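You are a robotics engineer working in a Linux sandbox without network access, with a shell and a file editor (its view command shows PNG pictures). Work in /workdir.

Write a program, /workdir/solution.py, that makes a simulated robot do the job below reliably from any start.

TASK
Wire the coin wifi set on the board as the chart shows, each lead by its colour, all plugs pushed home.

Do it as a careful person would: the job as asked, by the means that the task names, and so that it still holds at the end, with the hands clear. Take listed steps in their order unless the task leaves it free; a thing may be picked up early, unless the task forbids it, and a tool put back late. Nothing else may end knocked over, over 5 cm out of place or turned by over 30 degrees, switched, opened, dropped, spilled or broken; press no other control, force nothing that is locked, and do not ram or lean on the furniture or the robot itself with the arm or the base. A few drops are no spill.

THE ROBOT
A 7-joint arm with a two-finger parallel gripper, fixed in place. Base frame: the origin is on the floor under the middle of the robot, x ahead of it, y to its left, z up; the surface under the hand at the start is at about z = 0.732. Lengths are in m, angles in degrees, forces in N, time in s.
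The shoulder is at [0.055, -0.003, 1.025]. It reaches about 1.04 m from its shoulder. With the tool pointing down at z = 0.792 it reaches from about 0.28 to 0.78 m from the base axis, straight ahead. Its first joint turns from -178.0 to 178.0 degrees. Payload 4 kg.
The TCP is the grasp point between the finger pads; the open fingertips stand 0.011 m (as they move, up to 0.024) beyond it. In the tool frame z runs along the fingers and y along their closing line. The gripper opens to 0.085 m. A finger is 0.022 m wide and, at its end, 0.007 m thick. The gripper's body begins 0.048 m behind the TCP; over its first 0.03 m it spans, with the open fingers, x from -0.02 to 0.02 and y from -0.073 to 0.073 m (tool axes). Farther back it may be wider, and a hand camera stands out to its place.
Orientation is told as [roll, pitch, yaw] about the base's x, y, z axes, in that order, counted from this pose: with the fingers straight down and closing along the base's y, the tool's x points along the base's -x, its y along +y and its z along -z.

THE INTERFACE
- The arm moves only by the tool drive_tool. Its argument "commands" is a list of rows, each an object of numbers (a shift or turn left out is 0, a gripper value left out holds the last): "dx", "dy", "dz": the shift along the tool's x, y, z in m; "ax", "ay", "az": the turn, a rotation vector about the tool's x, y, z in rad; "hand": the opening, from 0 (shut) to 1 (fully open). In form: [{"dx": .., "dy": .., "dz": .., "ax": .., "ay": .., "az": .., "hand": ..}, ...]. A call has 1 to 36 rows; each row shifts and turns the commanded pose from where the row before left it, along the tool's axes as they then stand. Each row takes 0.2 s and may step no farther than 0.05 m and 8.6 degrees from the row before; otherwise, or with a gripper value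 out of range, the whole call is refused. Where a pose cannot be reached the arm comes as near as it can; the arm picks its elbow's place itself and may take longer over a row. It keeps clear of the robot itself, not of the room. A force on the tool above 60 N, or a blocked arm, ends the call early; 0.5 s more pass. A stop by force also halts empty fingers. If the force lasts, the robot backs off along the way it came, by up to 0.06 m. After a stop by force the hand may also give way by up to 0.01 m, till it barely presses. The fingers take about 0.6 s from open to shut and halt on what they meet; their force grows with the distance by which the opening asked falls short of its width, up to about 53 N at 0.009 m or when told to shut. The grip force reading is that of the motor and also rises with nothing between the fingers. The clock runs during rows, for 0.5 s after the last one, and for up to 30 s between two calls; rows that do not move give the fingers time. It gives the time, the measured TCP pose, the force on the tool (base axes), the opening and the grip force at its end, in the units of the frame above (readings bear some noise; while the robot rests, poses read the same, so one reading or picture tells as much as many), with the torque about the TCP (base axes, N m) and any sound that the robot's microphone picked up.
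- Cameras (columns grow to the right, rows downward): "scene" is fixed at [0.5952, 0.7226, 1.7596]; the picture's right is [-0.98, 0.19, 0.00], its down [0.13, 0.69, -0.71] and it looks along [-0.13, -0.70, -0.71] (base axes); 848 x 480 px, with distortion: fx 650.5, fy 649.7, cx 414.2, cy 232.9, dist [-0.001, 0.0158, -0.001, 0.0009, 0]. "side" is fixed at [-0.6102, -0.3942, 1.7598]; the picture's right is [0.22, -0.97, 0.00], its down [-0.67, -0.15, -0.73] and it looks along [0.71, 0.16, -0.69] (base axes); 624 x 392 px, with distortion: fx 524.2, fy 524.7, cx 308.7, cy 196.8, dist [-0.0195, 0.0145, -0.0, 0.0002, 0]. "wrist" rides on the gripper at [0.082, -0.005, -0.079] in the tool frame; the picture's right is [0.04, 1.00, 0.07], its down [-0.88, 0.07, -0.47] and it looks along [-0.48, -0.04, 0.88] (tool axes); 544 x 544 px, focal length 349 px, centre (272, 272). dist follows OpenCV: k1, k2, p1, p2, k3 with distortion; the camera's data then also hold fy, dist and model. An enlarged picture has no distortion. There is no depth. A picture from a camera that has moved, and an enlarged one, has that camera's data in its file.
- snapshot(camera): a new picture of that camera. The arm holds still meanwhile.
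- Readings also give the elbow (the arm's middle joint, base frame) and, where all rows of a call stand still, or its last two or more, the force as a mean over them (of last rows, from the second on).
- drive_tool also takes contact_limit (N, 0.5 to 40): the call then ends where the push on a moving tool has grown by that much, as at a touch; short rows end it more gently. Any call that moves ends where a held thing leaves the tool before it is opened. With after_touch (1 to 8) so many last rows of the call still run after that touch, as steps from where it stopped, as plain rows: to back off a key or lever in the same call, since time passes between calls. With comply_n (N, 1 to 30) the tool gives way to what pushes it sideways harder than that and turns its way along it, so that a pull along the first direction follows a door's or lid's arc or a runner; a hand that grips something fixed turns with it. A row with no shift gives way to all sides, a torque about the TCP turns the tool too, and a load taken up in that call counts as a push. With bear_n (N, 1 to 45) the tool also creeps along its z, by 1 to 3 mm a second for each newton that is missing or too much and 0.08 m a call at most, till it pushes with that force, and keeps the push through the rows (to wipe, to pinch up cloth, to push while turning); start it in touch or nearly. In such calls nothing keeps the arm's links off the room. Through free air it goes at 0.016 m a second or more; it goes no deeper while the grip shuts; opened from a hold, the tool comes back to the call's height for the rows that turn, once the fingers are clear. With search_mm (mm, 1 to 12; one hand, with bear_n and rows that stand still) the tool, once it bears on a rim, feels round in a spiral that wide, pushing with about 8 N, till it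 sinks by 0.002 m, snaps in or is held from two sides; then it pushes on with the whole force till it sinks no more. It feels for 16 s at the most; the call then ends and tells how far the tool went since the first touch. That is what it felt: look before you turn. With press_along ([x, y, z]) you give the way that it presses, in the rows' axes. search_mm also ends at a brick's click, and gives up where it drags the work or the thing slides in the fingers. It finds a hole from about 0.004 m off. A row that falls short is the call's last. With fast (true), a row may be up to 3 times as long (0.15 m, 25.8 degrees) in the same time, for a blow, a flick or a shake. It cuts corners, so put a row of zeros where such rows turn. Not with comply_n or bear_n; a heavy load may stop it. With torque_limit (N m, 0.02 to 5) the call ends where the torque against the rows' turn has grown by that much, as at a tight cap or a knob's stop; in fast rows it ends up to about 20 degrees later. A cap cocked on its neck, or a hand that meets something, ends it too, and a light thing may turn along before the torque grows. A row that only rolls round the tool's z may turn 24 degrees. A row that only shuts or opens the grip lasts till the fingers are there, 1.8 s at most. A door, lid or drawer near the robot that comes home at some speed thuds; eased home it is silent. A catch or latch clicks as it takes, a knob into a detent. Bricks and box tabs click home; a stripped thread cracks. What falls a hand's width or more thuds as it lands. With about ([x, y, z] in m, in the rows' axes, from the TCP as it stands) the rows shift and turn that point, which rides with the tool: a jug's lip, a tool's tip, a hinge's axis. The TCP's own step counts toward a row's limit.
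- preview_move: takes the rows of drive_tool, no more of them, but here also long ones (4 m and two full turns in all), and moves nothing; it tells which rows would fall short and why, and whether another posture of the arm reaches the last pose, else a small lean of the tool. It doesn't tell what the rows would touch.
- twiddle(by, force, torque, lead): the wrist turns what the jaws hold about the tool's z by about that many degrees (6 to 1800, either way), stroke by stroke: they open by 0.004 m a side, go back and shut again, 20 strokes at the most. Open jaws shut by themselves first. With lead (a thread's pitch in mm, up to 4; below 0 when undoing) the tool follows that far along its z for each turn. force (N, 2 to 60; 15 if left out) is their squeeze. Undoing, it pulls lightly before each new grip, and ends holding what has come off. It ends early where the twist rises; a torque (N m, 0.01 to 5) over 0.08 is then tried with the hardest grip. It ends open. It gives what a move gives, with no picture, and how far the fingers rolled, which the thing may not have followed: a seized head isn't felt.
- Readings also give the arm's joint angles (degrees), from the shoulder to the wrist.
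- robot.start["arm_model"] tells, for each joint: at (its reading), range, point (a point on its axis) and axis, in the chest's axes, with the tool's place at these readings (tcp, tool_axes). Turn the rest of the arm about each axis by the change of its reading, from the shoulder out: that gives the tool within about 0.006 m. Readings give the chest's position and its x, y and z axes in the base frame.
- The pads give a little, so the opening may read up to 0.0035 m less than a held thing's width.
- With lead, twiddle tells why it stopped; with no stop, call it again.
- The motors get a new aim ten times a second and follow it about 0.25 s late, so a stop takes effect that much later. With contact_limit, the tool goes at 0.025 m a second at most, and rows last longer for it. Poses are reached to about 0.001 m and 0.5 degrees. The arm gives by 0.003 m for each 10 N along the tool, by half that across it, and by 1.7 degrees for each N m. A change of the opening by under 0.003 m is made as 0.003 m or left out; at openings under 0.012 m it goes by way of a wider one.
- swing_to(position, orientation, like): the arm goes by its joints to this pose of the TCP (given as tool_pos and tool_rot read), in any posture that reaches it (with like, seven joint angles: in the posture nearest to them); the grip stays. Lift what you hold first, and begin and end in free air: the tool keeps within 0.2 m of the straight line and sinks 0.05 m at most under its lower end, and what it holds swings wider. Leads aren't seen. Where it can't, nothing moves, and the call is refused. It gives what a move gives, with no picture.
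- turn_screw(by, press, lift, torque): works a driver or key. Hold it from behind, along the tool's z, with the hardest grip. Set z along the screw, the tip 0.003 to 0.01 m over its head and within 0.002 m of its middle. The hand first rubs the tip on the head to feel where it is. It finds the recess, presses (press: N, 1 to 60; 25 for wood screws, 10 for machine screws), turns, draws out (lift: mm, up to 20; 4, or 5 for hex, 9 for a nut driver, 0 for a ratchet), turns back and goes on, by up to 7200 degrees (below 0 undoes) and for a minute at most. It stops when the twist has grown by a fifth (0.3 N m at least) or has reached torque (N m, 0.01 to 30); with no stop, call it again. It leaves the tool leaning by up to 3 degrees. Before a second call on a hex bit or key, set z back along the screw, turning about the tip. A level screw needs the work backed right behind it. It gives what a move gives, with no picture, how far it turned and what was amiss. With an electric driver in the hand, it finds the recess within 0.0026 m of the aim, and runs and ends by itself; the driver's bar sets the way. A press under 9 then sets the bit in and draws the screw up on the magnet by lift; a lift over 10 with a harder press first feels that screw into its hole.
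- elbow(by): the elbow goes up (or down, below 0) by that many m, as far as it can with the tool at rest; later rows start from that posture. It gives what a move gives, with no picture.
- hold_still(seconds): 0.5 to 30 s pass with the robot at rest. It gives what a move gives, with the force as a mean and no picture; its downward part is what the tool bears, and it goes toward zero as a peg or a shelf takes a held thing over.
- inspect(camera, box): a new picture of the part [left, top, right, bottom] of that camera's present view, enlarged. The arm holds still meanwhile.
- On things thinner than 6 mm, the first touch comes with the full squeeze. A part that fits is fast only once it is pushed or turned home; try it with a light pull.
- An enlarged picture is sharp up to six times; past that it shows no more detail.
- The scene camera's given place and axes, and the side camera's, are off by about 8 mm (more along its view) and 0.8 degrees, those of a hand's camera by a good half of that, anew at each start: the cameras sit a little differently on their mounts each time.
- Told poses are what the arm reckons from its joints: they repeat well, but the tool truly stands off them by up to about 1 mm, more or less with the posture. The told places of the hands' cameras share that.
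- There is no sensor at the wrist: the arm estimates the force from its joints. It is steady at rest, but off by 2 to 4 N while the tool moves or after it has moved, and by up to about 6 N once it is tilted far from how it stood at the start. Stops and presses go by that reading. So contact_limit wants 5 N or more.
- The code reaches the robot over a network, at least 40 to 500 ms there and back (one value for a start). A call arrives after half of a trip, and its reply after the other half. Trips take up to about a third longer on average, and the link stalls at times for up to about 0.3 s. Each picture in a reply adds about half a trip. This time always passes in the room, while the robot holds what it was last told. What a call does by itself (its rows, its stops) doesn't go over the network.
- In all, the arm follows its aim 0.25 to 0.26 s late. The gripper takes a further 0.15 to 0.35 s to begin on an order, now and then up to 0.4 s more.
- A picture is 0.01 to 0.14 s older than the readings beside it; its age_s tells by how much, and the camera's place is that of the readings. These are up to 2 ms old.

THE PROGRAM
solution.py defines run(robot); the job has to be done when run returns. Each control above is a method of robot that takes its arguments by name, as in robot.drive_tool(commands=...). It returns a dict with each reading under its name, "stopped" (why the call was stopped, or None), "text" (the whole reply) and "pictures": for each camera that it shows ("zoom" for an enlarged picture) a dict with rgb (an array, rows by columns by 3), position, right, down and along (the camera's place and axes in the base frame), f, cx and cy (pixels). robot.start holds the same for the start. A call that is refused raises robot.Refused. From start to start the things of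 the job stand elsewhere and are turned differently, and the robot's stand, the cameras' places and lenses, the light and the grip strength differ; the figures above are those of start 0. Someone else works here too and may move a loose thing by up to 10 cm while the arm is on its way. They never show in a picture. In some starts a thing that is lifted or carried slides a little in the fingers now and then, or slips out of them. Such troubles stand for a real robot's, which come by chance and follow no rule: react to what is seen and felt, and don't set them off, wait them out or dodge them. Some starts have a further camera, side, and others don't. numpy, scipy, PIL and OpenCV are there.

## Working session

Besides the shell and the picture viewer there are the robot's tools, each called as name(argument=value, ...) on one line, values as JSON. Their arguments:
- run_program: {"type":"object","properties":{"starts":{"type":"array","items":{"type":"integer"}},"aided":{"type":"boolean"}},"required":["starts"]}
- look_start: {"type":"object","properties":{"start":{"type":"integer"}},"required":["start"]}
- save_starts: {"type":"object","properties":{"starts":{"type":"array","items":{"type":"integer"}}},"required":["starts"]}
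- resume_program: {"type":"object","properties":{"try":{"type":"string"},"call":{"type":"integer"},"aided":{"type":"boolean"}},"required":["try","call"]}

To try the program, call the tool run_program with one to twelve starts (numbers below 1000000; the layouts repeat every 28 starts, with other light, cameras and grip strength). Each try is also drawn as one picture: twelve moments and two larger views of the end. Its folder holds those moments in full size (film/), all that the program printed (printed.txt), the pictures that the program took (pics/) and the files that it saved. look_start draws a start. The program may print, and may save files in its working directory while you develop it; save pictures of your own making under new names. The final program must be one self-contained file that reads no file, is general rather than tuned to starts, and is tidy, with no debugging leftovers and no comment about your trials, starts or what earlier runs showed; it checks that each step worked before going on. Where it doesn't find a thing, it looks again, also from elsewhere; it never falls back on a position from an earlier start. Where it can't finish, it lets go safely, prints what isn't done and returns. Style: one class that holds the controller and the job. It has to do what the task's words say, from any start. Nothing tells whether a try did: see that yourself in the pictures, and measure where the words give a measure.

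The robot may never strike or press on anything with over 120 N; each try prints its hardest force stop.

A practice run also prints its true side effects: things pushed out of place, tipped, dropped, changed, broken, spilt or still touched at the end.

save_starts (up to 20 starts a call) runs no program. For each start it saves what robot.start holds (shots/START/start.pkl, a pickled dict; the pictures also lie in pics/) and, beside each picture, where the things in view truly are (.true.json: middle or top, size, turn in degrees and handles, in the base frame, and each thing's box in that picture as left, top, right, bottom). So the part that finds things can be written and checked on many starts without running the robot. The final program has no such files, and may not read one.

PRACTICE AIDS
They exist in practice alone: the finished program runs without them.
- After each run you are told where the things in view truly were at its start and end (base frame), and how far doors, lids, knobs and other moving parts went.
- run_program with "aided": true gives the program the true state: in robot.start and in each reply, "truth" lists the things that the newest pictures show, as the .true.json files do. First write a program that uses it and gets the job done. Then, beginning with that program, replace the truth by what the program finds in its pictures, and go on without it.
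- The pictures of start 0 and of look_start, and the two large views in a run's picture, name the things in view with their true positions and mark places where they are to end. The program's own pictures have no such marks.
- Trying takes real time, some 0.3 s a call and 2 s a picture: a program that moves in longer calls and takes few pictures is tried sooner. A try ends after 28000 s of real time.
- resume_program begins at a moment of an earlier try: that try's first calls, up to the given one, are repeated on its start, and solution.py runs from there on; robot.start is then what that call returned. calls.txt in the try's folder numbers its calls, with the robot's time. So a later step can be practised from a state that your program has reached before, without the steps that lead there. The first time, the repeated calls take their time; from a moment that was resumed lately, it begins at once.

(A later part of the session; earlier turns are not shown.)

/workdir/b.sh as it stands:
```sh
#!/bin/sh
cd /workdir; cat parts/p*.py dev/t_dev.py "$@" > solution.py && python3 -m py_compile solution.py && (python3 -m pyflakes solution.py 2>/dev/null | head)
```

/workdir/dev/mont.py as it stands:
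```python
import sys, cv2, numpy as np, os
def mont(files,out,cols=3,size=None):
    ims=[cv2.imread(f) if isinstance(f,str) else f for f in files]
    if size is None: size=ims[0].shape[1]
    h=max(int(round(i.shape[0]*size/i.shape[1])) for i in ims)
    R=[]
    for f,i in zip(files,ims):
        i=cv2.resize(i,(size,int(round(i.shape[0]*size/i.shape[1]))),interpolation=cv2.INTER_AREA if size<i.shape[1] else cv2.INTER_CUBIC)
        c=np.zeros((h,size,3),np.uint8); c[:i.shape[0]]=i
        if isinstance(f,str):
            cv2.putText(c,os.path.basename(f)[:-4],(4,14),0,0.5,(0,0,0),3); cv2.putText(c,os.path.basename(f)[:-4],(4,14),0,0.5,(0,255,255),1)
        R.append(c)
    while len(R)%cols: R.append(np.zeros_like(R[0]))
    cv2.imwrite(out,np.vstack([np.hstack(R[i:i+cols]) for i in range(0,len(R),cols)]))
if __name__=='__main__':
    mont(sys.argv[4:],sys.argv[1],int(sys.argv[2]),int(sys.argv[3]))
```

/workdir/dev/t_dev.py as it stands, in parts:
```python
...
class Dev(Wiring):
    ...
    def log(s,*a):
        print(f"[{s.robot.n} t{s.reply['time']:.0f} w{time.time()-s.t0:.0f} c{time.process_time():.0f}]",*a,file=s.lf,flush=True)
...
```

```bash
cd /workdir; cut -c1-260 runs/008_start0/log.txt
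```

```text
[20 t22 w21 c3] swing [-22.6, 17.3, -2.8, 108.4, 36.9, 38.3, -13.9]
[49 t53 w48 c10] board True [ 540. -303.  732.] -122.54286809526927 1.0003433716596344 [-0.1  2.2 -2.9 -0.1 -3.9 -0.2]
[50 t53 w55 c10] swing [-91.7, 20.7, -0.8, 84.6, -25.3, 75.0, 50.7]
[77 t95 w80 c17] survey 7 white usb-c [ 371.5 -282.8    4.7] yaw 8 pitch -0 score 1.00 | white usb-a [ 134.5 -219.9    5.9] yaw 123 pitch -1 score 0.99
[86 t112 w91 c18] measure white usb-a [ 134.2 -219.6    5.6] yaw 125 pitch -1 roll 1 fit 0.69  TRUE err [ 0.4 -1.1  0.6] yaw 0.2 tilt 1.3 (88) [('controller 5V', np.float64(4.6)), ('supply 5V', np.float64(2.0))]
[86 t112 w91 c19] plan supply 5V 0 None
[86 t112 w91 c19] SETBACK white there is no way to take the plug
[107 t130 w107 c20] survey 5 orange barrel [-295.4 -172.9    6.5] yaw -178 pitch 3 score 0.98 | orange barrel [  46.3 -176.2    7. ] yaw 37 pitch 4 score 0.94
[116 t144 w115 c22] measure orange barrel [  46.9 -175.8    5.6] yaw 35 pitch 1 roll 13 fit 0.70  TRUE err [ 0.3  0.5 -0.5] yaw -0.0 tilt 0.9 (90) [('supply 12VB', np.float64(1.5)), ('injector 12V', np.float64(1.7)), ('supply 12VB', np.float64(0.8)), ('injecto
[119 t144 w117 c22] plan supply 12VB 11 cost 2.64 slant 70 clutter 1.4 open 16 room 0.9 edge False rolls [129.8 -37. ] swerve -25 cam B yz 0.00
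[126 t156 w123 c22] pre 0.86 [ 1.3 -0.2  0. ] [-20.2  34.1   3.6 128.5  63.4  19.1  53.9]
[133 t166 w129 c22] grip w 10.8 gap 11.0 dp [-0.4 -0.3  0.5] [-1.   0.3  0.9]
[134 t166 w130 c22] hand 0.34 w 10.8 [ 0.1 -0.   0. ] [-0. -0.  0.]  TRUE err [ 0.4  0.4 -0.4] yaw 0.4 tilt 0.7 (90) [-15.  38.  11. 130.  77.  12.  40.] [-1.   0.3  0.9]
[137 t176 w149 c22] hand 0.46 w 10.8 [ 0.1 -0.1  0. ] [ 0.  -0.1  0. ]  TRUE err [-0.2 -0.8 -0.4] yaw 74.4 tilt -0.5 (1) [ 52.  84.  65. 123. -24. -13. -68.] [-3.1 -0.2 -1. ]
[147 t188 w165 c23] KEY heard snap [53.3, 88.8, 64.5, 122.3, -25.6, -13.4, -73.5]
[150 t192 w169 c23] press 1.2:5 1.5:10 3.2:13 3.6:17 4.9:20 7.7:20 9.0:22 9.1:28 9.0:34 [ -1.1  -0.6 -12.2]
[154 t200 w175 c23] SEATED supply 12VB
[156 t200 w178 c23] swing [-13.1, -6.2, 1.3, 119.5, -14.2, 39.6, -6.6]
[167 t213 w186 c24] survey 3 orange barrel [-346.8 -166.5    6.1] yaw -129 pitch 0 score 1.00
[176 t224 w192 c24] measure orange barrel [-346.3 -166.3    6.4] yaw -130 pitch 0 roll -5 fit 0.84  TRUE err [ 0.3 -1.2  0.3] yaw -0.1 tilt 0.2 (90) [('injector 12V', np.int64(0))]
[177 t224 w194 c25] plan injector 12V 64 cost 0.28 slant 45 clutter 0.0 open 20 room 1.9 edge False rolls [101.1 140.4] swerve -50 cam A yz -0.00
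[182 t234 w199 c25] pre 0.93 [-1.2  0.9  0. ] [-37.   79.7 -61.5  65.   19.6  73.7 102.9]
[189 t245 w205 c25] grip w 10.8 gap 11.0 dp [-1.3  0.4 -0.3] [-1.2 -1.6  1.5]
[190 t245 w206 c25] hand 0.33 w 10.8 [-0.1 -0.1  0. ] [0. 0. 0.]  TRUE err [ 0.6  0.3 -0.9] yaw -0.2 tilt 0.3 (90) [-37.  82. -60.  66.  20.  71. 104.] [-1.2 -1.6  1.5]
[193 t254 w224 c25] hand 0.42 w 10.8 [-0.1 -0.  -0. ] [-0.  0.  0.]  TRUE err [0.9 0.  0. ] yaw -98.8 tilt 0.1 (0) [-35.  46. -15. 108.  96.  47.  40.] [-2.1 -0.1  0.6]
[200 t263 w240 c25] press 1.7:3 1.6:8 1.7:12 [-0.3 -0.1 -5. ]
[214 t279 w271 c25] KEY heard snap [-32.7, 50.1, -13.4, 109.6, 102.1, 48.7, 31.0]
[216 t282 w276 c25] press 1.6:4 2.6:7 3.8:9 4.3:12 4.7:16 6.1:18 7.4:21 9.6:21 10.0:25 9.9:30 [ -1.2  -0.2 -12.9]
[220 t290 w287 c25] SEATED injector 12V
[233 t304 w297 c26] survey 3 red barrel [ -55.1 -132.8    5.6] yaw -9 pitch 1 score 1.00 | red barrel [-316.7  -87.7    7.2] yaw 171 pitch 2 score 1.00
[242 t314 w304 c28] measure red barrel [-315.9  -88.     6.2] yaw 170 pitch 1 roll -10 fit 0.77  TRUE err [ 1.2 -0.2  0.2] yaw -0.2 tilt 0.6 (90) [('supply 12VA', np.float64(3.7)), ('router 12V', np.float64(3.8)), ('supply 12VA', np.float64(3.3)), ('router 12V
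[243 t314 w305 c28] plan router 12V 28 cost 0.74 slant 60 clutter 0.3 open 20 room -1.3 edge False rolls [-129.9  -25.9] swerve 0 cam B yz -0.18
[251 t327 w312 c28] pre 0.92 [ 0.5 -0.6  0. ] [-29.5  48.  -27.8 109.1 -32.7   3.3 -83.3]
[256 t335 w316 c28] grip w 10.5 gap 11.0 dp [-0.2 -0.2  2.6] [-2.1 -2.5 -0.4]
[257 t335 w317 c28] hand 0.56 w 10.5 [-0.1 -0.  -0.1] [-0.   0.1 -0. ]  TRUE err [ 1.5 -0.8  0.3] yaw -0.1 tilt 0.7 (90) [-31.  52. -30. 110. -32.  -1. -81.] [-2.1 -2.5 -0.4]
[259 t342 w331 c28] hand 0.45 w 10.5 [-0.  -0.1 -0. ] [0. 0. 0.]  TRUE err [ 0.6 -0.4 -0.6] yaw 63.2 tilt 0.3 (0) [ 28.  53.  21. 123. -42. -44. -10.] [-1.8 -0.7 -0.5]
[264 t348 w338 c28] press 1.3:2 2.1:5 2.1:10 2.1:15 [-0.1 -0.2 -5.8]
[275 t361 w355 c28] KEY heard snap [27.3, 57.6, 19.7, 123.3, -41.2, -49.3, -14.3]
[277 t364 w357 c28] press 1.8:3 2.3:6 3.4:9 4.5:14 4.9:16 5.6:20 6.9:22 9.7:23 9.6:26 9.7:31 [ -0.1   0.7 -13.6]
[281 t372 w363 c28] SEATED router 12V
[283 t372 w366 c28] swing [25.3, 18.5, 0.9, 90.1, 31.2, 78.8, -59.1]
[294 t385 w374 c29] survey 3 red barrel [ -95.4 -121.9   12.6] yaw -41 pitch -30 score 0.94
[303 t398 w382 c30] measure red barrel [ -96.8 -121.1   13.5] yaw -40 pitch -37 roll -0 fit 0.65  TRUE err [-0.1  0.6 -0.9] yaw 79.7 tilt -0.6 (54) [('supply 12VA', np.int64(0))]
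[304 t398 w383 c30] plan supply 12VA 267 cost 0.06 slant 50 clutter 0.0 open 20 room 15.0 edge False rolls [ 37.6 -19.4] swerve 0 cam B yz 0.00
[310 t406 w387 c30] pre 0.61 [0.2 0.  0.2] [-38.   44.7 -30.5  99.   31.2  48.2   9.5]
[313 t411 w390 c30] grip w 10.8 gap 11.0 dp [-0.1  0.   0.3] [-0.8 -1.   1.4]
[314 t411 w391 c30] hand 0.26 w 10.8 [ 0.1 -0.   0.1] [-0.  -0.1 -0. ]  TRUE err [-0.5  0.5 -0.1] yaw 80.6 tilt -0.8 (54) [-38.  47. -30. 100.  34.  45.   7.] [-0.8 -1.   1.4]
[316 t417 w401 c30] hand 0.22 w 10.8 [0.  0.  0.1] [-0.  -0.1  0. ]  TRUE err [ 0.1 -0.6 -0.8] yaw 143.1 tilt -1.7 (2) [ 37.  55.  54. 127.  16. -30. -64.] [-1.8 -0.9 -0.8]
[325 t427 w413 c30] KEY heard snap [36.4, 58.8, 53.4, 127.7, 12.9, -33.3, -63.9]
[329 t433 w418 c30] press 1.6:3 2.9:6 3.7:9 4.9:12 7.9:13 9.4:15 9.4:20 9.4:26 9.4:31 [  0.5  -0.2 -12.6]
[333 t440 w423 c30] SEATED supply 12VA
[346 t451 w434 c32] survey 3 green rj45 [-309.  -192.7    7.3] yaw 125 pitch 2 score 1.00 | green rj45 [-437.7 -250.4   12.4] yaw 12 pitch -77 score 0.71
[374 t476 w456 c35] survey 7 green rj45 [-309.  -194.     6.2] yaw 127 pitch 2 score 1.00 | green rj45 [ -86.9 -288.6    7.7] yaw -17 pitch 2 score 0.99
[383 t491 w466 c37] measure green rj45 [ -87.9 -289.8    5.2] yaw -20 pitch -0 roll 0 fit 0.79  [('controller LAN', np.float64(4.6)), ('injector DATA', np.float64(4.5)), ('controller LAN', np.float64(3.6)), ('injector DATA', np.float64(3.7))]
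[383 t491 w466 c37] plan controller LAN 0 None
[383 t491 w466 c37] SETBACK green there is no way to take the plug
[404 t509 w482 c39] survey 5 purple jack [  40.3 -209.2    6.3] yaw 155 pitch 0 score 1.00 | purple jack [ 373.1 -233.9    5.2] yaw 36 pitch 1 score 1.00
[413 t522 w490 c40] measure purple jack [ 373.  -234.2    5.1] yaw 35 pitch 0 roll -10 fit 0.85  [('coin PULSE', np.float64(0.9)), ('controller COIN', np.float64(0.8)), ('coin PULSE', np.float64(0.7)), ('controller COIN', np.float64(0.9))]
[414 t522 w492 c41] plan coin PULSE 258 cost 0.31 slant 50 clutter 0.0 open 19 room 1.1 edge False rolls [  -7.5 -130.3] swerve 25 cam A yz -0.00
[422 t532 w497 c41] pre 0.96 [-0.2 -0.3  0. ] [-81.5  42.9  -7.7 136.7 -17.5 -40.5   7.7]
[429 t543 w504 c41] grip w 9.7 gap 10.0 dp [-0.6  0.7  0.2] [-1.7 -0.1 -0.6]
[430 t543 w504 c41] hand 0.83 w 9.7 [-0.3 -0.1  0. ] [-0.  0. -0.]  [-81.  48.  -7. 137. -16. -46.   6.] [-1.7 -0.1 -0.6]
[432 t551 w524 c41] hand 0.71 w 9.7 [-0.1  0.  -0. ] [-0. -0. -0.]  [-105.   53.  -38.  104.  -51.   24.  -58.] [-1.2 -1.7 -1.3]
[441 t561 w542 c41] KEY heard snap [-106.2, 57.8, -40.1, 104.0, -51.9, 20.7, -53.2]
[444 t566 w546 c41] press 2.3:2 4.2:5 6.4:6 7.9:9 8.4:12 10.4:15 12.9:15 13.2:18 13.2:23 13.2:28 [  0.6  -0.7 -16.3]
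[448 t573 w553 c41] SEATED coin PULSE
[461 t586 w564 c42] survey 3 purple jack [  70.1 -231.3    5.3] yaw -146 pitch 1 score 1.00
[470 t597 w571 c43] measure purple jack [  70.4 -231.2    5.9] yaw -147 pitch 6 roll 1 fit 0.77  [('controller COIN', np.int64(0))]
[472 t597 w572 c43] plan controller COIN 9 cost 1.45 slant 70 clutter 0.6 open 19 room 0.7 edge False rolls [-44.6  30.3] swerve 25 cam B yz 0.00
[479 t607 w577 c43] pre 0.84 [0.8 0.  0. ] [-42.7  45.1  22.  104.8 -31.   61.   -6. ]
[486 t617 w583 c43] grip w 9.7 gap 10.0 dp [ 0.4 -0.2  1.5] [ 0.1 -2.4  0.5]
[487 t617 w584 c43] hand 0.66 w 9.7 [-0.1  0.  -0.1] [ 0. -0.  0.]  [-44.  48.  21. 105. -33.  58.  -4.] [ 0.1 -2.4  0.5]
[489 t624 w602 c43] hand 0.23 w 9.7 [-0.  0. -0.] [-0.   0.1  0. ]  [-114.  100.  -72.  130.  -10.  -29.  113.] [-1.8 -1.7 -1.5]
[501 t638 w626 c43] KEY heard snap [-115.5, 104.9, -69.0, 127.5, -4.6, -26.1, 114.4]
[503 t641 w628 c43] press 3.1:3 4.2:6 5.1:8 8.2:9 9.0:12 9.5:16 10.9:19 13.7:19 14.2:25 14.2:28 [  1.7  -1.  -17.2]
[507 t649 w634 c43] SEATED controller COIN
[528 t668 w650 c45] survey 5 yellow rj45 [  92.1 -188.5    7. ] yaw -121 pitch 4 score 0.98 | yellow rj45 [409.6 -77.5   8.2] yaw 10 pitch 9 score 0.95
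[532 t673 w656 c46] swing [-44.1, 1.3, -13.3, 133.4, 28.5, 31.0, -40.1]
[537 t684 w659 c46] measure yellow rj45 [  91.8 -187.8    6.3] yaw -124 pitch -2 roll -1 fit 0.75  TRUE err [-1.1 -0.2 -0.8] yaw 0.2 tilt 0.0 (88) [('injector OUT', np.float64(2.2)), ('aerial LAN', np.float64(2.9)), ('injector OUT', np.float64(9.8)), ('aerial 
[537 t684 w660 c46] plan injector OUT 0 None
[537 t684 w660 c46] SETBACK yellow there is no way to take the plug
[558 t702 w674 c48] survey 5 blue rj45 [-168.5 -131.9    7.7] yaw -176 pitch 13 score 0.98 | blue rj45 [ 278.6 -159.3    6.2] yaw -2 pitch 10 score 0.86
[562 t709 w682 c49] swing [-35.6, 10.5, -0.7, 124.6, -37.0, 32.5, 46.5]
[567 t720 w686 c49] measure blue rj45 [-169.1 -132.3    6.9] yaw -175 pitch 1 roll -2 fit 0.83  TRUE err [-0.7 -0.6  0.8] yaw -0.6 tilt 0.5 (90) [('router LAN', np.float64(2.2)), ('controller WAN', np.float64(2.2)), ('router LAN', np.float64(4.3)), ('controlle
[567 t720 w686 c50] plan router LAN 0 None
[567 t720 w686 c50] SETBACK blue there is no way to take the plug
[580 t732 w696 c51] survey 3 white usb-c [ 288.9 -199.     6.7] yaw -55 pitch -2 score 1.00 | white usb-a [ 87.6 -80.8  13.6] yaw -169 pitch -24 score 0.94
[589 t742 w702 c52] measure white usb-c [ 289.6 -199.7    7.1] yaw -53 pitch -8 roll -1 fit 0.66  TRUE err [-0.5  0.6  1.2] yaw 180.0 tilt 0.7 (81) [('controller 5V', np.float64(2.9)), ('supply 5V', np.float64(8.4))]
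[590 t742 w703 c52] plan controller 5V 18 cost 2.73 slant 60 clutter 2.4 open 21 room 5.8 edge False rolls [73.3 -3.3] swerve 0 cam B yz 0.00
[598 t754 w709 c52] pre 0.86 [-0.2 -0.2  0. ] [-42.7  48.2  24.   92.7   2.2  51.1  63.3]
[602 t760 w713 c52] grip w 12.4 gap 12.2 dp [-0.3 -0.9  0.3] [-1.8  0.6  2.1]
[603 t760 w713 c52] hand 0.57 w 12.4 [-0.1 -0.  -0.1] [0.  0.1 0. ]  TRUE err [-0.6  0.6  1.3] yaw -178.7 tilt 0.5 (81) [-43.  51.  23.  93.   2.  48.  63.] [-1.8  0.6  2.1]
[606 t771 w736 c52] hand 0.14 w 12.4 [-0. -0. -0.] [ 0. -0.  0.]  TRUE err [-1.2  0.9 -0. ] yaw -145.0 tilt -0.8 (1) [-38.  54. -15. 134. -10. -69.  13.] [-2.8 -0.5 -1. ]
[611 t778 w745 c52] press -0.3:6 -0.1:10 -0.1:14 [-0.1 -1.3 -3.1]
[620 t788 w759 c52] press -0.4:7 -0.2:11 -0.1:14 [ 0.4 -0.3 -3.6]
[628 t798 w771 c52] press -1.1:6 -1.0:9 -1.1:14 [-0.3 -0.1 -2.3]
[640 t812 w793 c52] KEY heard snap [-38.3, 59.5, -15.5, 134.2, -8.5, -75.9, 12.8]
[642 t815 w795 c52] press -0.5:5 -0.5:10 1.4:11 1.6:15 2.7:18 3.9:20 4.0:23 4.0:27 [-1.2 -2.  -7.9]
[646 t823 w801 c52] SEATED controller 5V
[652 t827 w808 c53] swing [-36.6, 26.7, 2.3, 66.3, 4.3, 88.0, 0.6]
[659 t839 w812 c53] survey 3 white usb-a [136.7 -74.9  17.1] yaw -38 pitch -40 score 0.79
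[668 t850 w819 c54] measure white usb-a [136.1 -74.2  18.9] yaw -42 pitch -47 roll 16 fit 0.74  TRUE err [-1.6  1.  -0.6] yaw -158.7 tilt 0.7 (42) [('supply 5V', np.float64(0.4))]
[669 t850 w820 c54] plan supply 5V 30 cost 3.25 slant 45 clutter 3.2 open 25 room 10.9 edge False rolls [ 45.6 -15.3] swerve 0 cam B yz 0.27
[677 t860 w830 c54] pre 0.67 [-0.  -0.3  0.1] [-37.5  37.2   6.6 109.7  14.8  20.2  26.7]
[681 t866 w840 c54] grip w 15.9 gap 15.7 dp [-0.5  0.5 -0.4] [-0.8 -0.6  2.4]
[682 t866 w841 c54] hand 0.36 w 15.9 [-0. -0.  0.] [ 0.  -0.2  0. ]  TRUE err [-1.1  0.8  0.1] yaw -160.1 tilt -0.1 (43) [-37.  40.   8. 111.  15.  16.  26.] [-0.8 -0.6  2.4]
[684 t873 w853 c54] hand 0.14 w 15.9 [-0. -0. -0.] [ 0.  -0.1  0. ]  TRUE err [-1.2 -0.3 -0.3] yaw -65.6 tilt -1.6 (2) [  6.  40.  18. 128. -18. -28.  -9.] [-2.9  0.  -1.7]
[691 t882 w862 c54] press 0.7:6 0.9:10 1.0:14 [-0.1 -1.3 -3.6]
[698 t890 w872 c54] press 0.8:6 1.2:10 1.2:13 [-0.6  0.1 -4.4]
[707 t901 w883 c54] press -1.2:7 -1.3:12 -1.2:17 [ 0.  -0.2 -2.7]
[714 t910 w892 c54] press -1.4:8 -1.3:13 -1.3:18 [ 0.2 -0.3 -2.2]
[721 t918 w901 c54] press 0.9:5 1.4:8 1.3:12 [ 0.5 -0.6 -4.4]
[730 t929 w913 c54] press -1.7:7 -1.7:12 -1.6:17 [-0.2 -0.2 -1.8]
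[739 t940 w925 c54] press -1.5:9 -1.5:14 -1.4:17 [ 0.3 -0.5 -1.4]
[748 t951 w937 c54] press -1.3:8 -1.3:14 -1.3:18 [-0.2 -0.5 -2.3]
[757 t962 w949 c54] press -1.3:7 -1.3:12 -1.2:17 [-0.  -0.7 -1.7]
[767 t974 w962 c54] press -0.8:5 1.0:9 1.0:12 1.0:17 [ 1.1 -1.  -4.5]
[776 t985 w973 c54] press -1.5:8 -1.5:13 -1.6:17 [-0.3 -0.2 -1.5]
[782 t997 w992 c54] SETBACK white the plug did not go in
[796 t1010 w1005 c55] survey 3 green rj45 [-309.9 -193.3    5. ] yaw 127 pitch 0 score 1.00 | green rj45 [ -89.9 -290.9    2. ] yaw -27 pitch -13 score 0.78
[805 t1020 w1012 c57] measure green rj45 [-309.2 -193.8    5.5] yaw 127 pitch -0 roll -0 fit 0.77  [('controller LAN', np.float64(4.6)), ('injector DATA', np.float64(4.5)), ('controller LAN', np.float64(5.1)), ('injector DATA', np.float64(5.1))]
[827 t1020 w1026 c58] plan injector DATA 22 None
[827 t1020 w1026 c58] SETBACK green there is no way to take the plug
[856 t1054 w1049 c62] survey 7 yellow rj45 [408.2 -78.3  10.3] yaw 9 pitch 5 score 0.97 | yellow rj45 [  91.2 -187.4    7.3] yaw -127 pitch 2 score 0.95
[865 t1069 w1058 c63] measure yellow rj45 [  91.6 -187.9    5.3] yaw -124 pitch -3 roll 1 fit 0.64  TRUE err [-0.8 -0.4 -1.8] yaw 0.2 tilt -0.6 (88) [('injector OUT', np.float64(9.8)), ('aerial LAN', np.float64(9.3)), ('injector OUT', np.float64(2.2)), ('aeria
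[867 t1069 w1059 c64] plan injector OUT 12 cost 3.94 slant 50 clutter 3.0 open 24 room 0.7 edge False rolls [159.6 195.4] swerve 0 cam A yz -0.00
[873 t1081 w1065 c64] pre 0.91 [-0.6  1.   0. ] [-81.4  79.9 -71.1  74.4  44.2  97.  126.3]
[880 t1091 w1070 c64] grip w 14.9 gap 15.0 dp [-1.3 -0.2  0.5] [-2.7 -0.5  2.5]
[881 t1091 w1071 c64] hand 0.42 w 14.9 [ 0.2 -0.1  0. ] [ 0. -0.  0.]  TRUE err [-1.9 -0.   1.6] yaw 0.8 tilt -1.0 (88) [-82.  82. -70.  75.  46.  94. 126.] [-2.7 -0.5  2.5]
[883 t1098 w1082 c64] hand 0.46 w 14.9 [0.3 0.  0. ] [-0. -0. -0.]  TRUE err [-0.7 -0.6  1.9] yaw -96.3 tilt -1.7 (2) [-106.   83.  -80.  131.  141.   56.  103.] [-1.9  0.4 -1.1]
[890 t1106 w1095 c64] KEY heard snap [-105.2, 87.3, -76.8, 131.0, 147.9, 58.8, 101.1]
[893 t1111 w1098 c64] press 1.5:3 3.9:4 5.3:8 6.3:10 7.9:12 11.1:11 11.4:16 11.3:21 11.3:27 [  0.4   0.4 -14.7]
[897 t1118 w1160 c64] SEATED injector OUT
[899 t1118 w1167 c64] swing [-51.6, -4.3, -0.5, 119.8, 29.1, 38.0, -10.7]
[910 t1135 w1175 c65] survey 3 yellow rj45 [391.5 -94.3   8.6] yaw -15 pitch -3 score 0.91
[919 t1146 w1182 c66] measure yellow rj45 [391.9 -93.3   9.8] yaw -13 pitch -9 roll 80 fit 0.62  TRUE err [-0.1  0.5 -0.5] yaw 89.9 tilt -0.4 (81) [('aerial LAN', np.int64(0))]
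[919 t1146 w1183 c66] plan aerial LAN 0 None
[919 t1146 w1183 c66] SETBACK yellow there is no way to take the plug
[940 t1165 w1199 c68] survey 5 blue rj45 [ 278.  -159.7    6.4] yaw -3 pitch 10 score 0.98 | blue rj45 [-168.5 -132.6    7.5] yaw -174 pitch 14 score 0.98
[944 t1172 w1207 c69] swing [-39.4, 12.8, 0.7, 126.5, 53.7, 35.0, -69.9]
[949 t1183 w1211 c69] measure blue rj45 [ 278.  -159.5    6.7] yaw -4 pitch -0 roll -1 fit 0.80  TRUE err [-0.7  0.8  0.7] yaw -0.5 tilt -0.1 (90) [('router LAN', np.float64(2.8)), ('controller WAN', np.float64(3.4)), ('router LAN', np.float64(3.3)), ('control
[950 t1183 w1212 c70] plan router LAN 14 cost 2.79 slant 55 clutter 2.4 open 24 room 1.7 edge False rolls [118.6 -31.1] swerve 0 cam B yz 0.00
[958 t1196 w1219 c70] pre 0.89 [ 0.8 -0.4  0. ] [-57.8  47.3 -20.2 109.4  74.3  51.8  35.5]
[965 t1206 w1225 c70] grip w 14.9 gap 15.0 dp [-0.6  0.3  0.3] [-2.5 -1.   3.3]
[966 t1206 w1225 c70] hand 0.43 w 14.9 [-0.2 -0.  -0.2] [-0.   0.1 -0. ]  TRUE err [0.2 0.7 1.4] yaw -0.7 tilt -0.1 (90) [-56.  50. -18. 109.  77.  50.  31.] [-2.5 -1.   3.3]
[969 t1217 w1248 c70] hand 0.30 w 14.9 [-0.1 -0.  -0.1] [0.  0.1 0. ]  TRUE err [-0.8  0.2 -0.3] yaw 170.4 tilt -0.7 (1) [  -6.   56.  -33.  111.  120.   66. -146.] [-3.1 -0.4 -0.8]
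[980 t1230 w1277 c70] KEY heard snap [-4.4, 59.5, -31.8, 111.6, 123.5, 69.3, -150.2]
[983 t1235 w1284 c70] press 1.9:3 3.9:4 5.4:6 6.2:9 7.2:10 7.6:15 9.8:15 11.8:17 11.7:21 11.7:26 11.7:29 [ -0.5  -1.5 -15.4]
[987 t1242 w1298 c70] SEATED router LAN
[997 t1249 w1307 c70] swing [-44.4, -7.4, -1.4, 119.7, -26.3, 50.5, 23.1]
[1000 t1256 w1310 c71] survey 3 blue rj45 [-304.5 -153.9    9.5] yaw -120 pitch 6 score 0.99
[1009 t1266 w1320 c72] measure blue rj45 [-303.9 -153.3    9. ] yaw -119 pitch 4 roll 86 fit 0.83  TRUE err [-0.2  0.1  0.5] yaw 90.0 tilt -0.8 (95) [('controller WAN', np.int64(0))]
[1009 t1266 w1320 c72] plan controller WAN 0 None
[1009 t1266 w1320 c72] SETBACK blue there is no way to take the plug
[1038 t1292 w1343 c75] survey 7 white usb-a [129.6 -76.7  21. ] yaw 4 pitch -20 score 0.89
[1047 t1304 w1351 c75] measure white usb-a [127.3 -76.6  16.9] yaw 5 pitch -36 roll 53 fit 0.63  TRUE err [-1.   0.6 -0.8] yaw -94.8 tilt -1.3 (55) [('supply 5V', np.int64(1))]
[1047 t1304 w1351 c76] plan supply 5V 0 None
[1047 t1304 w1351 c76] SETBACK white there is no way to take the plug
[1060 t1315 w1362 c77] survey 3 green rj45 [-309.4 -193.6    6. ] yaw 127 pitch 1 score 1.00 | green rj45 [-437.8 -249.4   11.4] yaw 42 pitch -84 score 0.70
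[1088 t1341 w1384 c80] survey 7 green rj45 [-309.  -193.9    5.7] yaw 127 pitch 0 score 1.00 | green rj45 [ -87.3 -288.6    7.4] yaw -18 pitch 1 score 0.99
[1097 t1355 w1394 c82] measure green rj45 [ -87.9 -289.7    5.5] yaw -20 pitch -1 roll -0 fit 0.75  [('controller LAN', np.float64(5.6)), ('injector DATA', np.float64(5.5)), ('controller LAN', np.float64(4.6)), ('injector DATA', np.float64(4.7))]
[1099 t1355 w1396 c82] plan controller LAN 20 cost 3.50 slant 45 clutter 3.0 open 24 room 0.6 edge False rolls [-130.2 -180.3] swerve 0 cam A yz -0.00
[1107 t1368 w1402 c83] pre 0.94 [-0.1  0.   0. ] [  14.4   52.     9.1  102.    16.    66.3 -159.8]
[1114 t1379 w1409 c83] grip w 14.9 gap 15.0 dp [-0.2  0.1  0.5] [-2.3 -0.2  1.8]
[1115 t1379 w1410 c83] hand 0.80 w 14.9 [ 0.1 -0.1 -0. ] [-0.  0.  0.]  [  16.   55.   11.  102.   14.   63. -160.] [-2.3 -0.2  1.8]
[1117 t1386 w1423 c83] hand 0.67 w 14.9 [ 0.3 -0.   0. ] [-0. -0. -0.]  [ -51.   42.  -25.  134.  -19.  -41. -154.] [-1.9 -0.9  0. ]
[1124 t1394 w1442 c83] KEY heard snap [-51.1, 47.3, -25.2, 134.8, -16.3, -47.4, -154.9]
[1127 t1398 w1449 c83] press 1.6:2 3.8:2 5.7:6 7.2:9 9.0:10 11.7:11 11.7:16 11.8:22 11.8:27 [  0.5   0.7 -15.3]
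[1131 t1406 w1459 c83] SEATED controller LAN
[1144 t1420 w1470 c84] survey 3 green rj45 [-173.5 -126.5   15.6] yaw -129 pitch -7 score 0.97
[1153 t1431 w1477 c84] measure green rj45 [-173.  -126.2   13.7] yaw -130 pitch -19 roll 68 fit 0.76  [('injector DATA', np.int64(0))]
[1154 t1431 w1478 c85] plan injector DATA 3 cost 4.11 slant 40 clutter 2.6 open 23 room 9.5 edge True rolls [119.5  98.7] swerve -90 cam A yz -0.00
[1162 t1444 w1484 c85] pre 0.89 [-0.7 -0.  -0.8] [-43.7  60.5 -35.9  76.8   7.1  68.5 122.4]
[1167 t1451 w1490 c85] grip w 12.4 gap 12.0 dp [ 0.1  0.1 -0. ] [-1.9 -1.   2.6]
[1168 t1451 w1491 c85] hand 0.56 w 12.4 [-0.3 -0.  -0.1] [-0.  -0.   0.1]  [-43.  62. -35.  77.   7.  66. 124.] [-1.9 -1.   2.6]
[1170 t1457 w1504 c85] hand 0.41 w 12.4 [-0.2 -0.  -0.1] [ 0. -0.  0.]  [-16.  52.   8.  85.  39.  60.  54.] [-2.5  0.5  0.3]
[1180 t1469 w1528 c85] KEY heard snap [-14.8, 54.2, 8.8, 85.0, 39.8, 57.5, 51.2]
[1183 t1473 w1540 c85] press 1.4:4 2.8:7 5.1:8 5.2:14 7.4:16 11.8:12 11.8:18 11.8:23 11.9:29 [ -1.7   0.6 -15.9]
[1186 t1477 w1560 c85] STOP drive_tool stopped in row 10: the arm was blocked; the commanded pose is now the measured one [-24.4, 49.8, -1.2, 79.0, 25.3, 67.0, 65.9]
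[1187 t1480 w1565 c85] STOP drive_tool stopped in row 3: the arm was blocked; the commanded pose is now the measured one [-24.6, 53.4, -1.6, 73.3, 23.8, 79.9, 71.5]
[1187 t1480 w1565 c85] KEY heard pop, thud [-24.6, 53.4, -1.6, 73.3, 23.8, 79.9, 71.5]
[1187 t1482 w1565 c85] SEATED injector DATA
[1218 t1510 w1590 c88] survey 7 yellow rj45 [393.5 -94.2  11.4] yaw -11 pitch -1 score 0.90
[1225 t1523 w1599 c88] swing [-65.0, 51.9, 1.0, 40.3, 9.9, 89.9, -9.1]
[1227 t1529 w1600 c88] measure yellow rj45 [393.2 -94.    9.6] yaw -12 pitch -10 roll 80 fit 0.59  TRUE err [ 0.6  0.4 -0.8] yaw 90.4 tilt -1.2 (81) [('aerial LAN', np.int64(1))]
[1227 t1529 w1600 c89] plan aerial LAN 0 None
[1227 t1529 w1600 c89] SETBACK yellow there is no way to take the plug
[1256 t1556 w1621 c91] survey 7 blue rj45 [-317.5 -150.8    6.9] yaw -162 pitch -1 score 1.00
[1263 t1564 w1629 c92] swing [2.9, 37.7, -0.6, 68.0, 1.2, 75.9, -1.4]
[1265 t1570 w1631 c92] measure blue rj45 [-316.7 -151.     7.1] yaw -161 pitch -0 roll 0 fit 0.84  TRUE err [-0.1 -0.4  1. ] yaw -0.1 tilt -0.2 (90) [('controller WAN', np.int64(0))]
[1266 t1570 w1632 c93] plan controller WAN 20 cost 2.66 slant 50 clutter 2.4 open 24 room 2.1 edge False rolls [-106.5   -4.9] swerve 0 cam B yz 0.00
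[1271 t1580 w1637 c93] pre 0.94 [-0.6 -0.4 -0. ] [-18.2  51.7   1.4  95.4 -54.5  53.3 -42.1]
[1275 t1587 w1642 c93] grip w 14.9 gap 15.0 dp [ 0.7 -0.2 -0.5] [-2.7 -2.6  2.3]
[1276 t1587 w1642 c93] hand 0.64 w 14.9 [-0.1 -0.  -0.2] [ 0.   0.1 -0. ]  TRUE err [-0.4 -1.3  1.3] yaw -0.1 tilt -0.3 (90) [-19.  55.   1.  95. -56.  51. -40.] [-2.7 -2.6  2.3]
[1277 t1587 w1655 c93] KEY out of reach, approached as far as the arm can row 22 (row 22: joint 4 at its end (1 is at the shoulder); short by 0.014 m and 6.0 degrees) [-66.7, 83.5, -83.7, 145.0, -44.7, -96.7, 65.6]
[1278 t1594 w1655 c93] hand 0.30 w 14.9 [-0.1 -0.  -0.1] [-0.   0.2  0. ]  TRUE err [0.  0.8 0.2] yaw -46.3 tilt -0.8 (6) [-67.  84. -84. 145. -45. -97.  66.] [-2.1 -0.9  0. ]
[1287 t1604 w1672 c93] KEY heard snap [-69.5, 86.9, -76.4, 136.1, -33.2, -89.9, 74.8]
[1292 t1611 w1678 c93] press 2.7:2 5.9:2 7.7:4 10.6:4 12.6:5 12.6:12 12.7:15 12.7:20 12.6:25 12.6:30 [  0.8  -1.3 -16.4]
[1296 t1619 w1684 c93] SEATED controller WAN
[1297 t1619 w1685 c93] END 12
```

View /workdir/runs/008_start0/film.png

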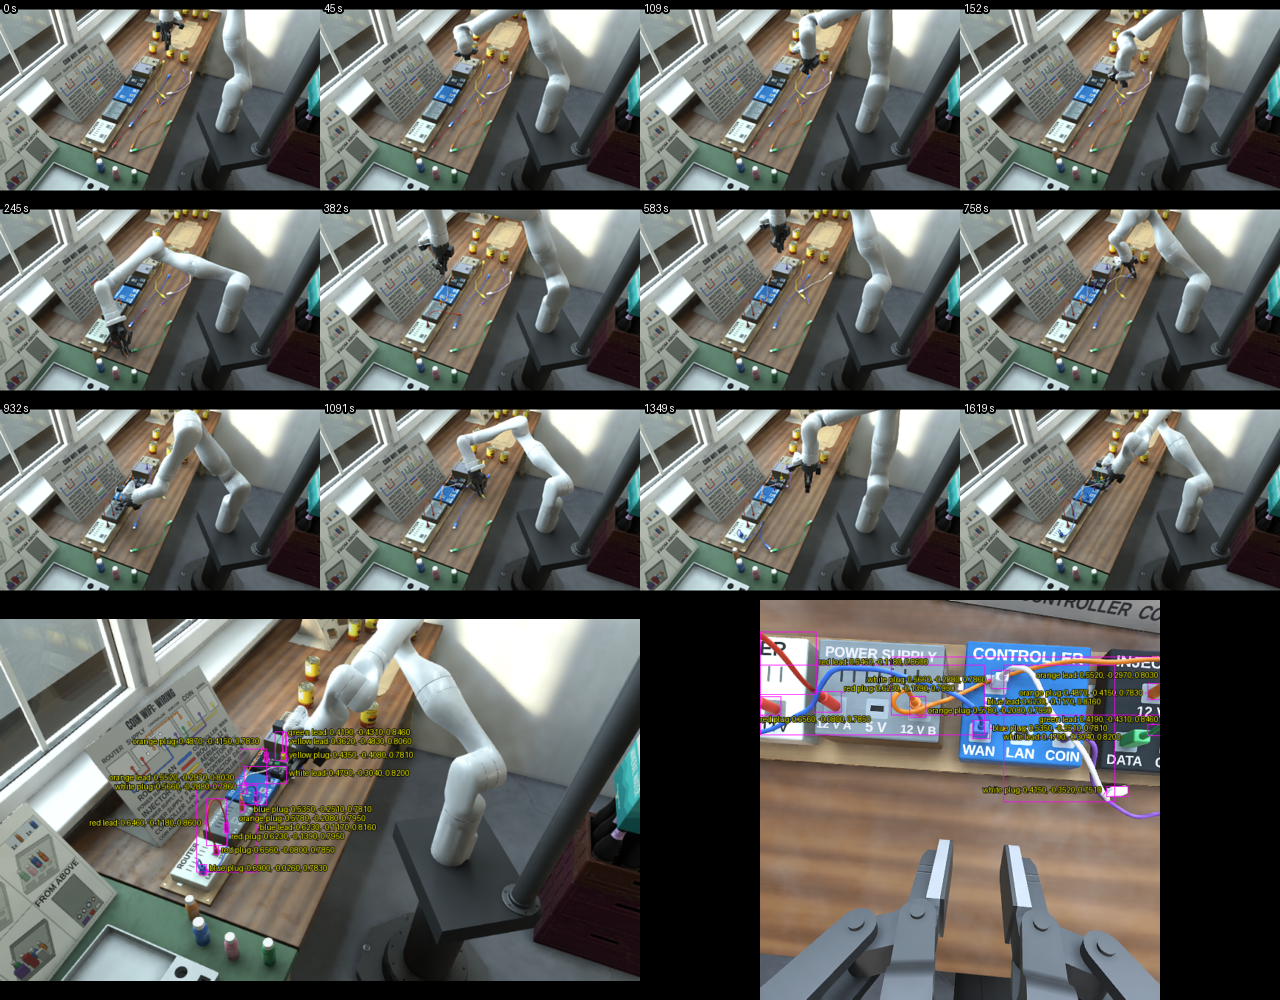

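```bash
cd /workdir
grep -n -A16 "measure white" runs/008_start2/log.txt | grep -v "swing\|survey" | cut -c1-200 | head -70; ls runs/008_start0/*.jpg | tr '\n' ' ' | sed 's/runs.008_start0.//g'
```

```text
4:[86 t84 w78 c18] measure white usb-a [ 194.2 -216.8    4.3] yaw -169 pitch 1 roll -7 fit 0.66  TRUE err [-1.1  0.2  0.9] yaw -0.6 tilt 1.0 (90) [('controller 5V', np.float64(4.4)), ('supply 5V', np.
5-[86 t84 w78 c19] plan supply 5V 0 None
6-[86 t84 w78 c19] SETBACK white there is no way to take the plug
8-[116 t110 w100 c22] measure orange barrel [  79.3 -220.4    4.8] yaw 1 pitch 1 roll 4 fit 0.49  TRUE err [0.6 0.  0.2] yaw -0.3 tilt 1.4 (90) [('supply 12VB', np.float64(3.0)), ('injector 12V', np.f
9-[117 t110 w100 c22] plan supply 12VB 96 cost 0.20 slant 55 clutter 0.0 open 20 room 0.3 edge False rolls [92.9 12.7] swerve 25 cam B yz 0.00
10-[123 t119 w105 c22] pre 0.73 [-0.2 -0.2 -0. ] [-33.6  53.4 -24.7  97.3  60.2  67.6  25.9]
11-[128 t126 w109 c22] grip w 10.0 gap 10.5 dp [-0.  -0.9  0. ] [ 2.4 -3.2 -1.1]
12-[129 t126 w109 c22] hand 0.43 w 10.0 [-0.1  0.  -0.1] [-0.  0.  0.]  TRUE err [ 0.3 -0.1  0.5] yaw -0.1 tilt 1.4 (90) [-33.  56. -23.  97.  61.  66.  25.] [ 2.4 -3.2 -1.1]
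13-[131 t133 w123 c22] hand 0.72 w 10.0 [-0.1 -0.  -0.1] [0.  0.2 0. ]  TRUE err [-0.2 -0.8 -0.1] yaw 115.6 tilt -0.7 (1) [ -69.   68.  -57.  111.  157.   36. -106.] [-1.9 -2.5  1.1]
14-[140 t142 w138 c22] KEY heard snap [-69.0, 72.1, -56.9, 110.9, 162.1, 38.4, -107.7]
15-[145 t148 w143 c22] press 2.5:3 3.9:6 4.8:9 5.8:10 9.0:10 10.0:12 9.9:17 9.9:21 9.9:23 10.0:29 [ -0.4  -0.5 -13.4]
16-[149 t156 w149 c22] SEATED supply 12VB
19-[171 t181 w168 c24] measure orange barrel [-293.  -230.7    4.2] yaw -128 pitch 2 roll -4 fit 0.45  TRUE err [ 0.6  0.5 -0.3] yaw 0.4 tilt 2.0 (90) [('injector 12V', np.int64(0))]
20-[172 t181 w168 c25] plan injector 12V 69 cost 0.15 slant 55 clutter 0.0 open 20 room -0.4 edge False rolls [-73.7   6.3] swerve 0 cam B yz 0.00
--
94:[639 t680 w660 c53] measure white usb-c [ 436.9 -135.     3.4] yaw -8 pitch 0 roll 6 fit 0.66  TRUE err [-0.2 -0.1 -0.1] yaw -0.3 tilt 0.3 (90) [('controller 5V', np.float64(4.4)), ('supply 5V', np
95-[640 t680 w661 c53] plan controller 5V 32 cost 1.64 slant 50 clutter 1.2 open 21 room 0.6 edge False rolls [116.1  -6.4] swerve 0 cam B yz 0.00
96-[648 t692 w667 c53] pre 0.74 [-0.  -0.4  0. ] [-40.9  64.1  29.8  71.   19.6  44.   83.5]
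97-[655 t701 w672 c53] grip w 11.5 gap 11.6 dp [-0.7  0.5 -0.5] [ 1.1 -2.1  1.7]
98-[656 t701 w673 c53] hand 0.71 w 11.5 [-0. -0. -0.] [-0. -0.  0.]  TRUE err [-0.9 -0.2 -0.1] yaw -0.3 tilt 0.2 (90) [-41.  66.  29.  71.  20.  42.  82.] [ 1.1 -2.1  1.7]
99-[659 t713 w693 c53] hand 0.22 w 11.5 [ 0. -0.  0.] [-0.  -0.1  0. ]  TRUE err [ 0.2 -0.7  0.5] yaw -105.6 tilt 0.3 (0) [-22.  50.  10. 107.  -6. -25.  -7.] [-0.6 -1.8  0.9]
100-[669 t723 w709 c53] KEY heard snap [-21.7, 53.1, 9.7, 108.1, -7.0, -32.3, -7.2]
101-[672 t727 w713 c53] press -0.0:3 0.3:8 2.1:8 3.6:10 3.7:13 3.7:17 3.7:18 3.6:22 4.7:25 4.6:27 4.6:29 4.7:32 [-0.7 -1.7 -9.3]
102-[676 t734 w720 c53] SEATED controller 5V
104:[698 t752 w734 c55] measure white usb-a [ -65.1 -164.2   10.1] yaw -74 pitch -8 roll -38 fit 0.71  TRUE err [ 0.3 -0.4  0.6] yaw -8.2 tilt 0.6 (81) [('supply 5V', np.int64(0))]
105-[699 t752 w735 c55] plan supply 5V 12 cost 1.05 slant 70 clutter 0.5 open 25 room -0.1 edge False rolls [ 12.5 -16.4] swerve 0 cam B yz -0.49
106-[704 t758 w739 c55] pre 0.80 [-0.6 -0.2 -0.1] [-31.2  63.1  20.3  61.  -38.5  85.9  42.5]
107-[711 t767 w743 c55] grip w 15.5 gap 15.0 dp [ 0.5 -0.  -0.6] [ 3.5 -1.2 -0.1]
108-[712 t767 w744 c55] hand 0.34 w 15.5 [-0.1 -0.  -0. ] [ 0.  -0.1  0. ]  TRUE err [-0.1  0.7  1.5] yaw -3.2 tilt -1.0 (83) [-31.  66.  20.  61. -39.  84.  43.] [ 3.5 -1.2 -0.1]
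109-[714 t774 w756 c55] hand 0.13 w 15.2 [-0.  0.  0.] [ 0. -0. -0.]  TRUE err [-0.1 -0.6  1.5] yaw -146.3 tilt -1.8 (2) [-32.  66. -31. 113. -27. -77.  28.] [-1.3 -0.9 -0.2]
110-[721 t782 w765 c55] press 1.6:3 2.4:7 2.5:10 2.5:14 [-0.2 -0.5 -5.9]
111-[730 t792 w778 c55] press 1.1:3 2.7:7 2.8:9 2.8:13 [-0.6  0.3 -6.3]
112-[739 t801 w789 c55] press 0.4:4 0.4:9 0.4:13 [ 0.3  0.5 -3.7]
113-[747 t810 w800 c55] press 0.6:6 0.6:10 0.6:13 [-0.3 -0.1 -4.2]
114-[756 t819 w811 c55] press 1.1:2 2.4:5 2.4:7 2.4:10 [ 0.5 -0.8 -5.6]
115-[764 t829 w823 c55] press 0.4:7 0.4:11 0.4:16 [ 0.   0.  -3.6]
116-[773 t839 w835 c55] press 0.2:3 0.3:8 0.2:10 [ 0.2  0.4 -3. ]
117-[781 t848 w845 c55] press 0.3:5 0.3:9 0.2:13 [ 0.3  0.1 -3.4]
118-[790 t857 w857 c55] press 0.6:3 0.6:6 0.6:10 [ 0.2 -0.1 -3.3]
119-[800 t868 w869 c55] press 1.5:3 2.6:6 2.8:9 2.8:13 [ 0.  -0.9 -5.8]
120-[810 t879 w882 c55] press 0.8:-1 2.6:6 2.8:9 2.8:14 [ 1.1  0.7 -5.5]
--
173:[1186 t1268 w1346 c78] measure white usb-a [ -65.8 -165.1   11.3] yaw -73 pitch -20 roll -26 fit 0.61  TRUE err [-0.5 -0.6  0.4] yaw -12.0 tilt 0.7 (69) [('supply 5V', np.int64(1))]
174-[1187 t1268 w1347 c78] plan supply 5V 48 cost 0.35 slant 55 clutter 0.3 open 24 room 3.5 edge False rolls [ 20.3 -16.4] swerve 0 cam B yz -0.47
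175-[1195 t1277 w1352 c78] pre 0.65 [-0.4 -0.2 -0.1] [-51.7  69.8 -39.9  54.3  15.3  84.9  16.8]
176-[1200 t1284 w1356 c78] grip w 15.2 gap 15.0 dp [-0.6 -0.   0.2] [ 3.7 -1.   0.7]
177-[1201 t1284 w1356 c78] hand 0.21 w 15.2 [-0.1  0.  -0. ] [-0.  -0.1  0. ]  TRUE err [-1.   0.3  0.9] yaw -11.9 tilt 0.5 (69) [-52.  72. -39.  55.  16.  82.  18.] [ 3.7 -1.   0.7]
178-[1203 t1290 w1367 c78] hand 0.17 w 15.2 [-0.  0. -0.] [-0. -0. -0.]  TRUE err [-0.9 -0.   1.5] yaw 34.1 tilt -0.6 (1) [ 15.  58.  43. 110.   3. -25. -46.] [-2.  -1.7  1.5]
179-[1209 t1296 w1375 c78] KEY heard snap [15.4, 60.9, 42.5, 110.2, 0.8, -29.1, -46.5]
180-[1215 t1303 w1382 c78] press 1.1:0 2.3:1 3.8:6 5.7:6 8.4:7 8.4:11 8.4:14 8.5:18 8.5:21 8.5:25 8.5:29 [ -0.6  -1.4 -12.8]
181-[1219 t1310 w1388 c78] SEATED supply 5V
183-[1257 t1339 w1414 c82] measure blue rj45 [  56.2 -146.7    6.7] yaw -23 pitch 0 roll 90 fit 0.80  TRUE err [-0.7  0.2  0.1] yaw 10.2 tilt 0.3 (90) [('controller WAN', np.int64(1))]
184-[1257 t1339 w1415 c82] plan controller WAN 0 None
185-[1257 t1339 w1415 c82] SETBACK blue there is no way to take the plug
186-[1258 t1339 w1416 c82] END 13
0077_survey.jpg 0086_measure.jpg 0087_setback.jpg 0107_survey.jpg 0116_measure.jpg 0126_pre.jpg 0134_hand.jpg 0137_hand.jpg 0155_seated.jpg 0167_survey.jpg 0176_measure.jpg 0182_pre.jpg 0190_hand.jpg 0193_hand.jpg 0221_seated.jpg 0233_survey.jpg 0242_measure.jpg 0251_pre.jpg 0257_hand.jpg 0259_hand.jpg 0282_seated.jpg 0294_survey.jpg 0303_measure.jpg 0310_pre.jpg 0314_hand.jpg 0316_hand.jpg 0334_seated.jpg 0346_survey.jpg 0374_survey.jpg 0383_measure.jpg 0384_setback.jpg 0404_survey.jpg 0413_measure.jpg 0422_pre.jpg 0430_hand.jpg 0432_hand.jpg 0449_seated.jpg 0461_survey.jpg 0470_measure.jpg 0479_pre.jpg 0487_hand.jpg 0489_hand.jpg 0508_seated.jpg 0528_survey.jpg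 0537_measure.jpg 0538_setback.jpg 0558_survey.jpg 0567_measure.jpg 0568_setback.jpg 0580_survey.jpg 0589_measure.jpg 0598_pre.jpg 0603_hand.jpg 0606_hand.jpg 0647_seated.jpg 0659_survey.jpg 0668_measure.jpg 0677_pre.jpg 0682_hand.jpg 0684_hand.jpg 0783_setback.jpg 0796_survey.jpg 0805_measure.jpg 0828_setback.jpg 0856_survey.jpg 0865_measure.jpg 0873_pre.jpg 0881_hand.jpg 0883_hand.jpg 0898_seated.jpg 0910_survey.jpg 0919_measure.jpg 0920_setback.jpg 0940_survey.jpg 0949_measure.jpg 0958_pre.jpg 0966_hand.jpg 0969_hand.jpg 0988_seated.jpg 1000_survey.jpg 1009_measure.jpg 1010_setback.jpg 1038_survey.jpg 1047_measure.jpg 1048_setback.jpg 1060_survey.jpg 1088_survey.jpg 1097_measure.jpg 1107_pre.jpg 1115_hand.jpg 1117_hand.jpg 1132_seated.jpg 1144_survey.jpg 1153_measure.jpg 1162_pre.jpg 1168_hand.jpg 1170_hand.jpg 1188_seated.jpg 1218_survey.jpg 1227_measure.jpg 1228_setback.jpg 1256_survey.jpg 1265_measure.jpg 1271_pre.jpg 1276_hand.jpg 1278_hand.jpg 1297_seated.jpg 
```

```bash
cd /workdir && A=runs/008_start0; B=runs/008_start2; python3 dev/mont.py pics/a.png 4 380 $A/0606_hand.jpg $A/0682_hand.jpg $A/0684_hand.jpg $B/0714_hand.jpg $A/0193_hand.jpg $A/0259_hand.jpg $A/0883_hand.jpg $A/1170_hand.jpg $A/0316_hand.jpg $A/0969_hand.jpg $A/1132_seated.jpg $A/1188_seated.jpg
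```

```text
(no output)
```

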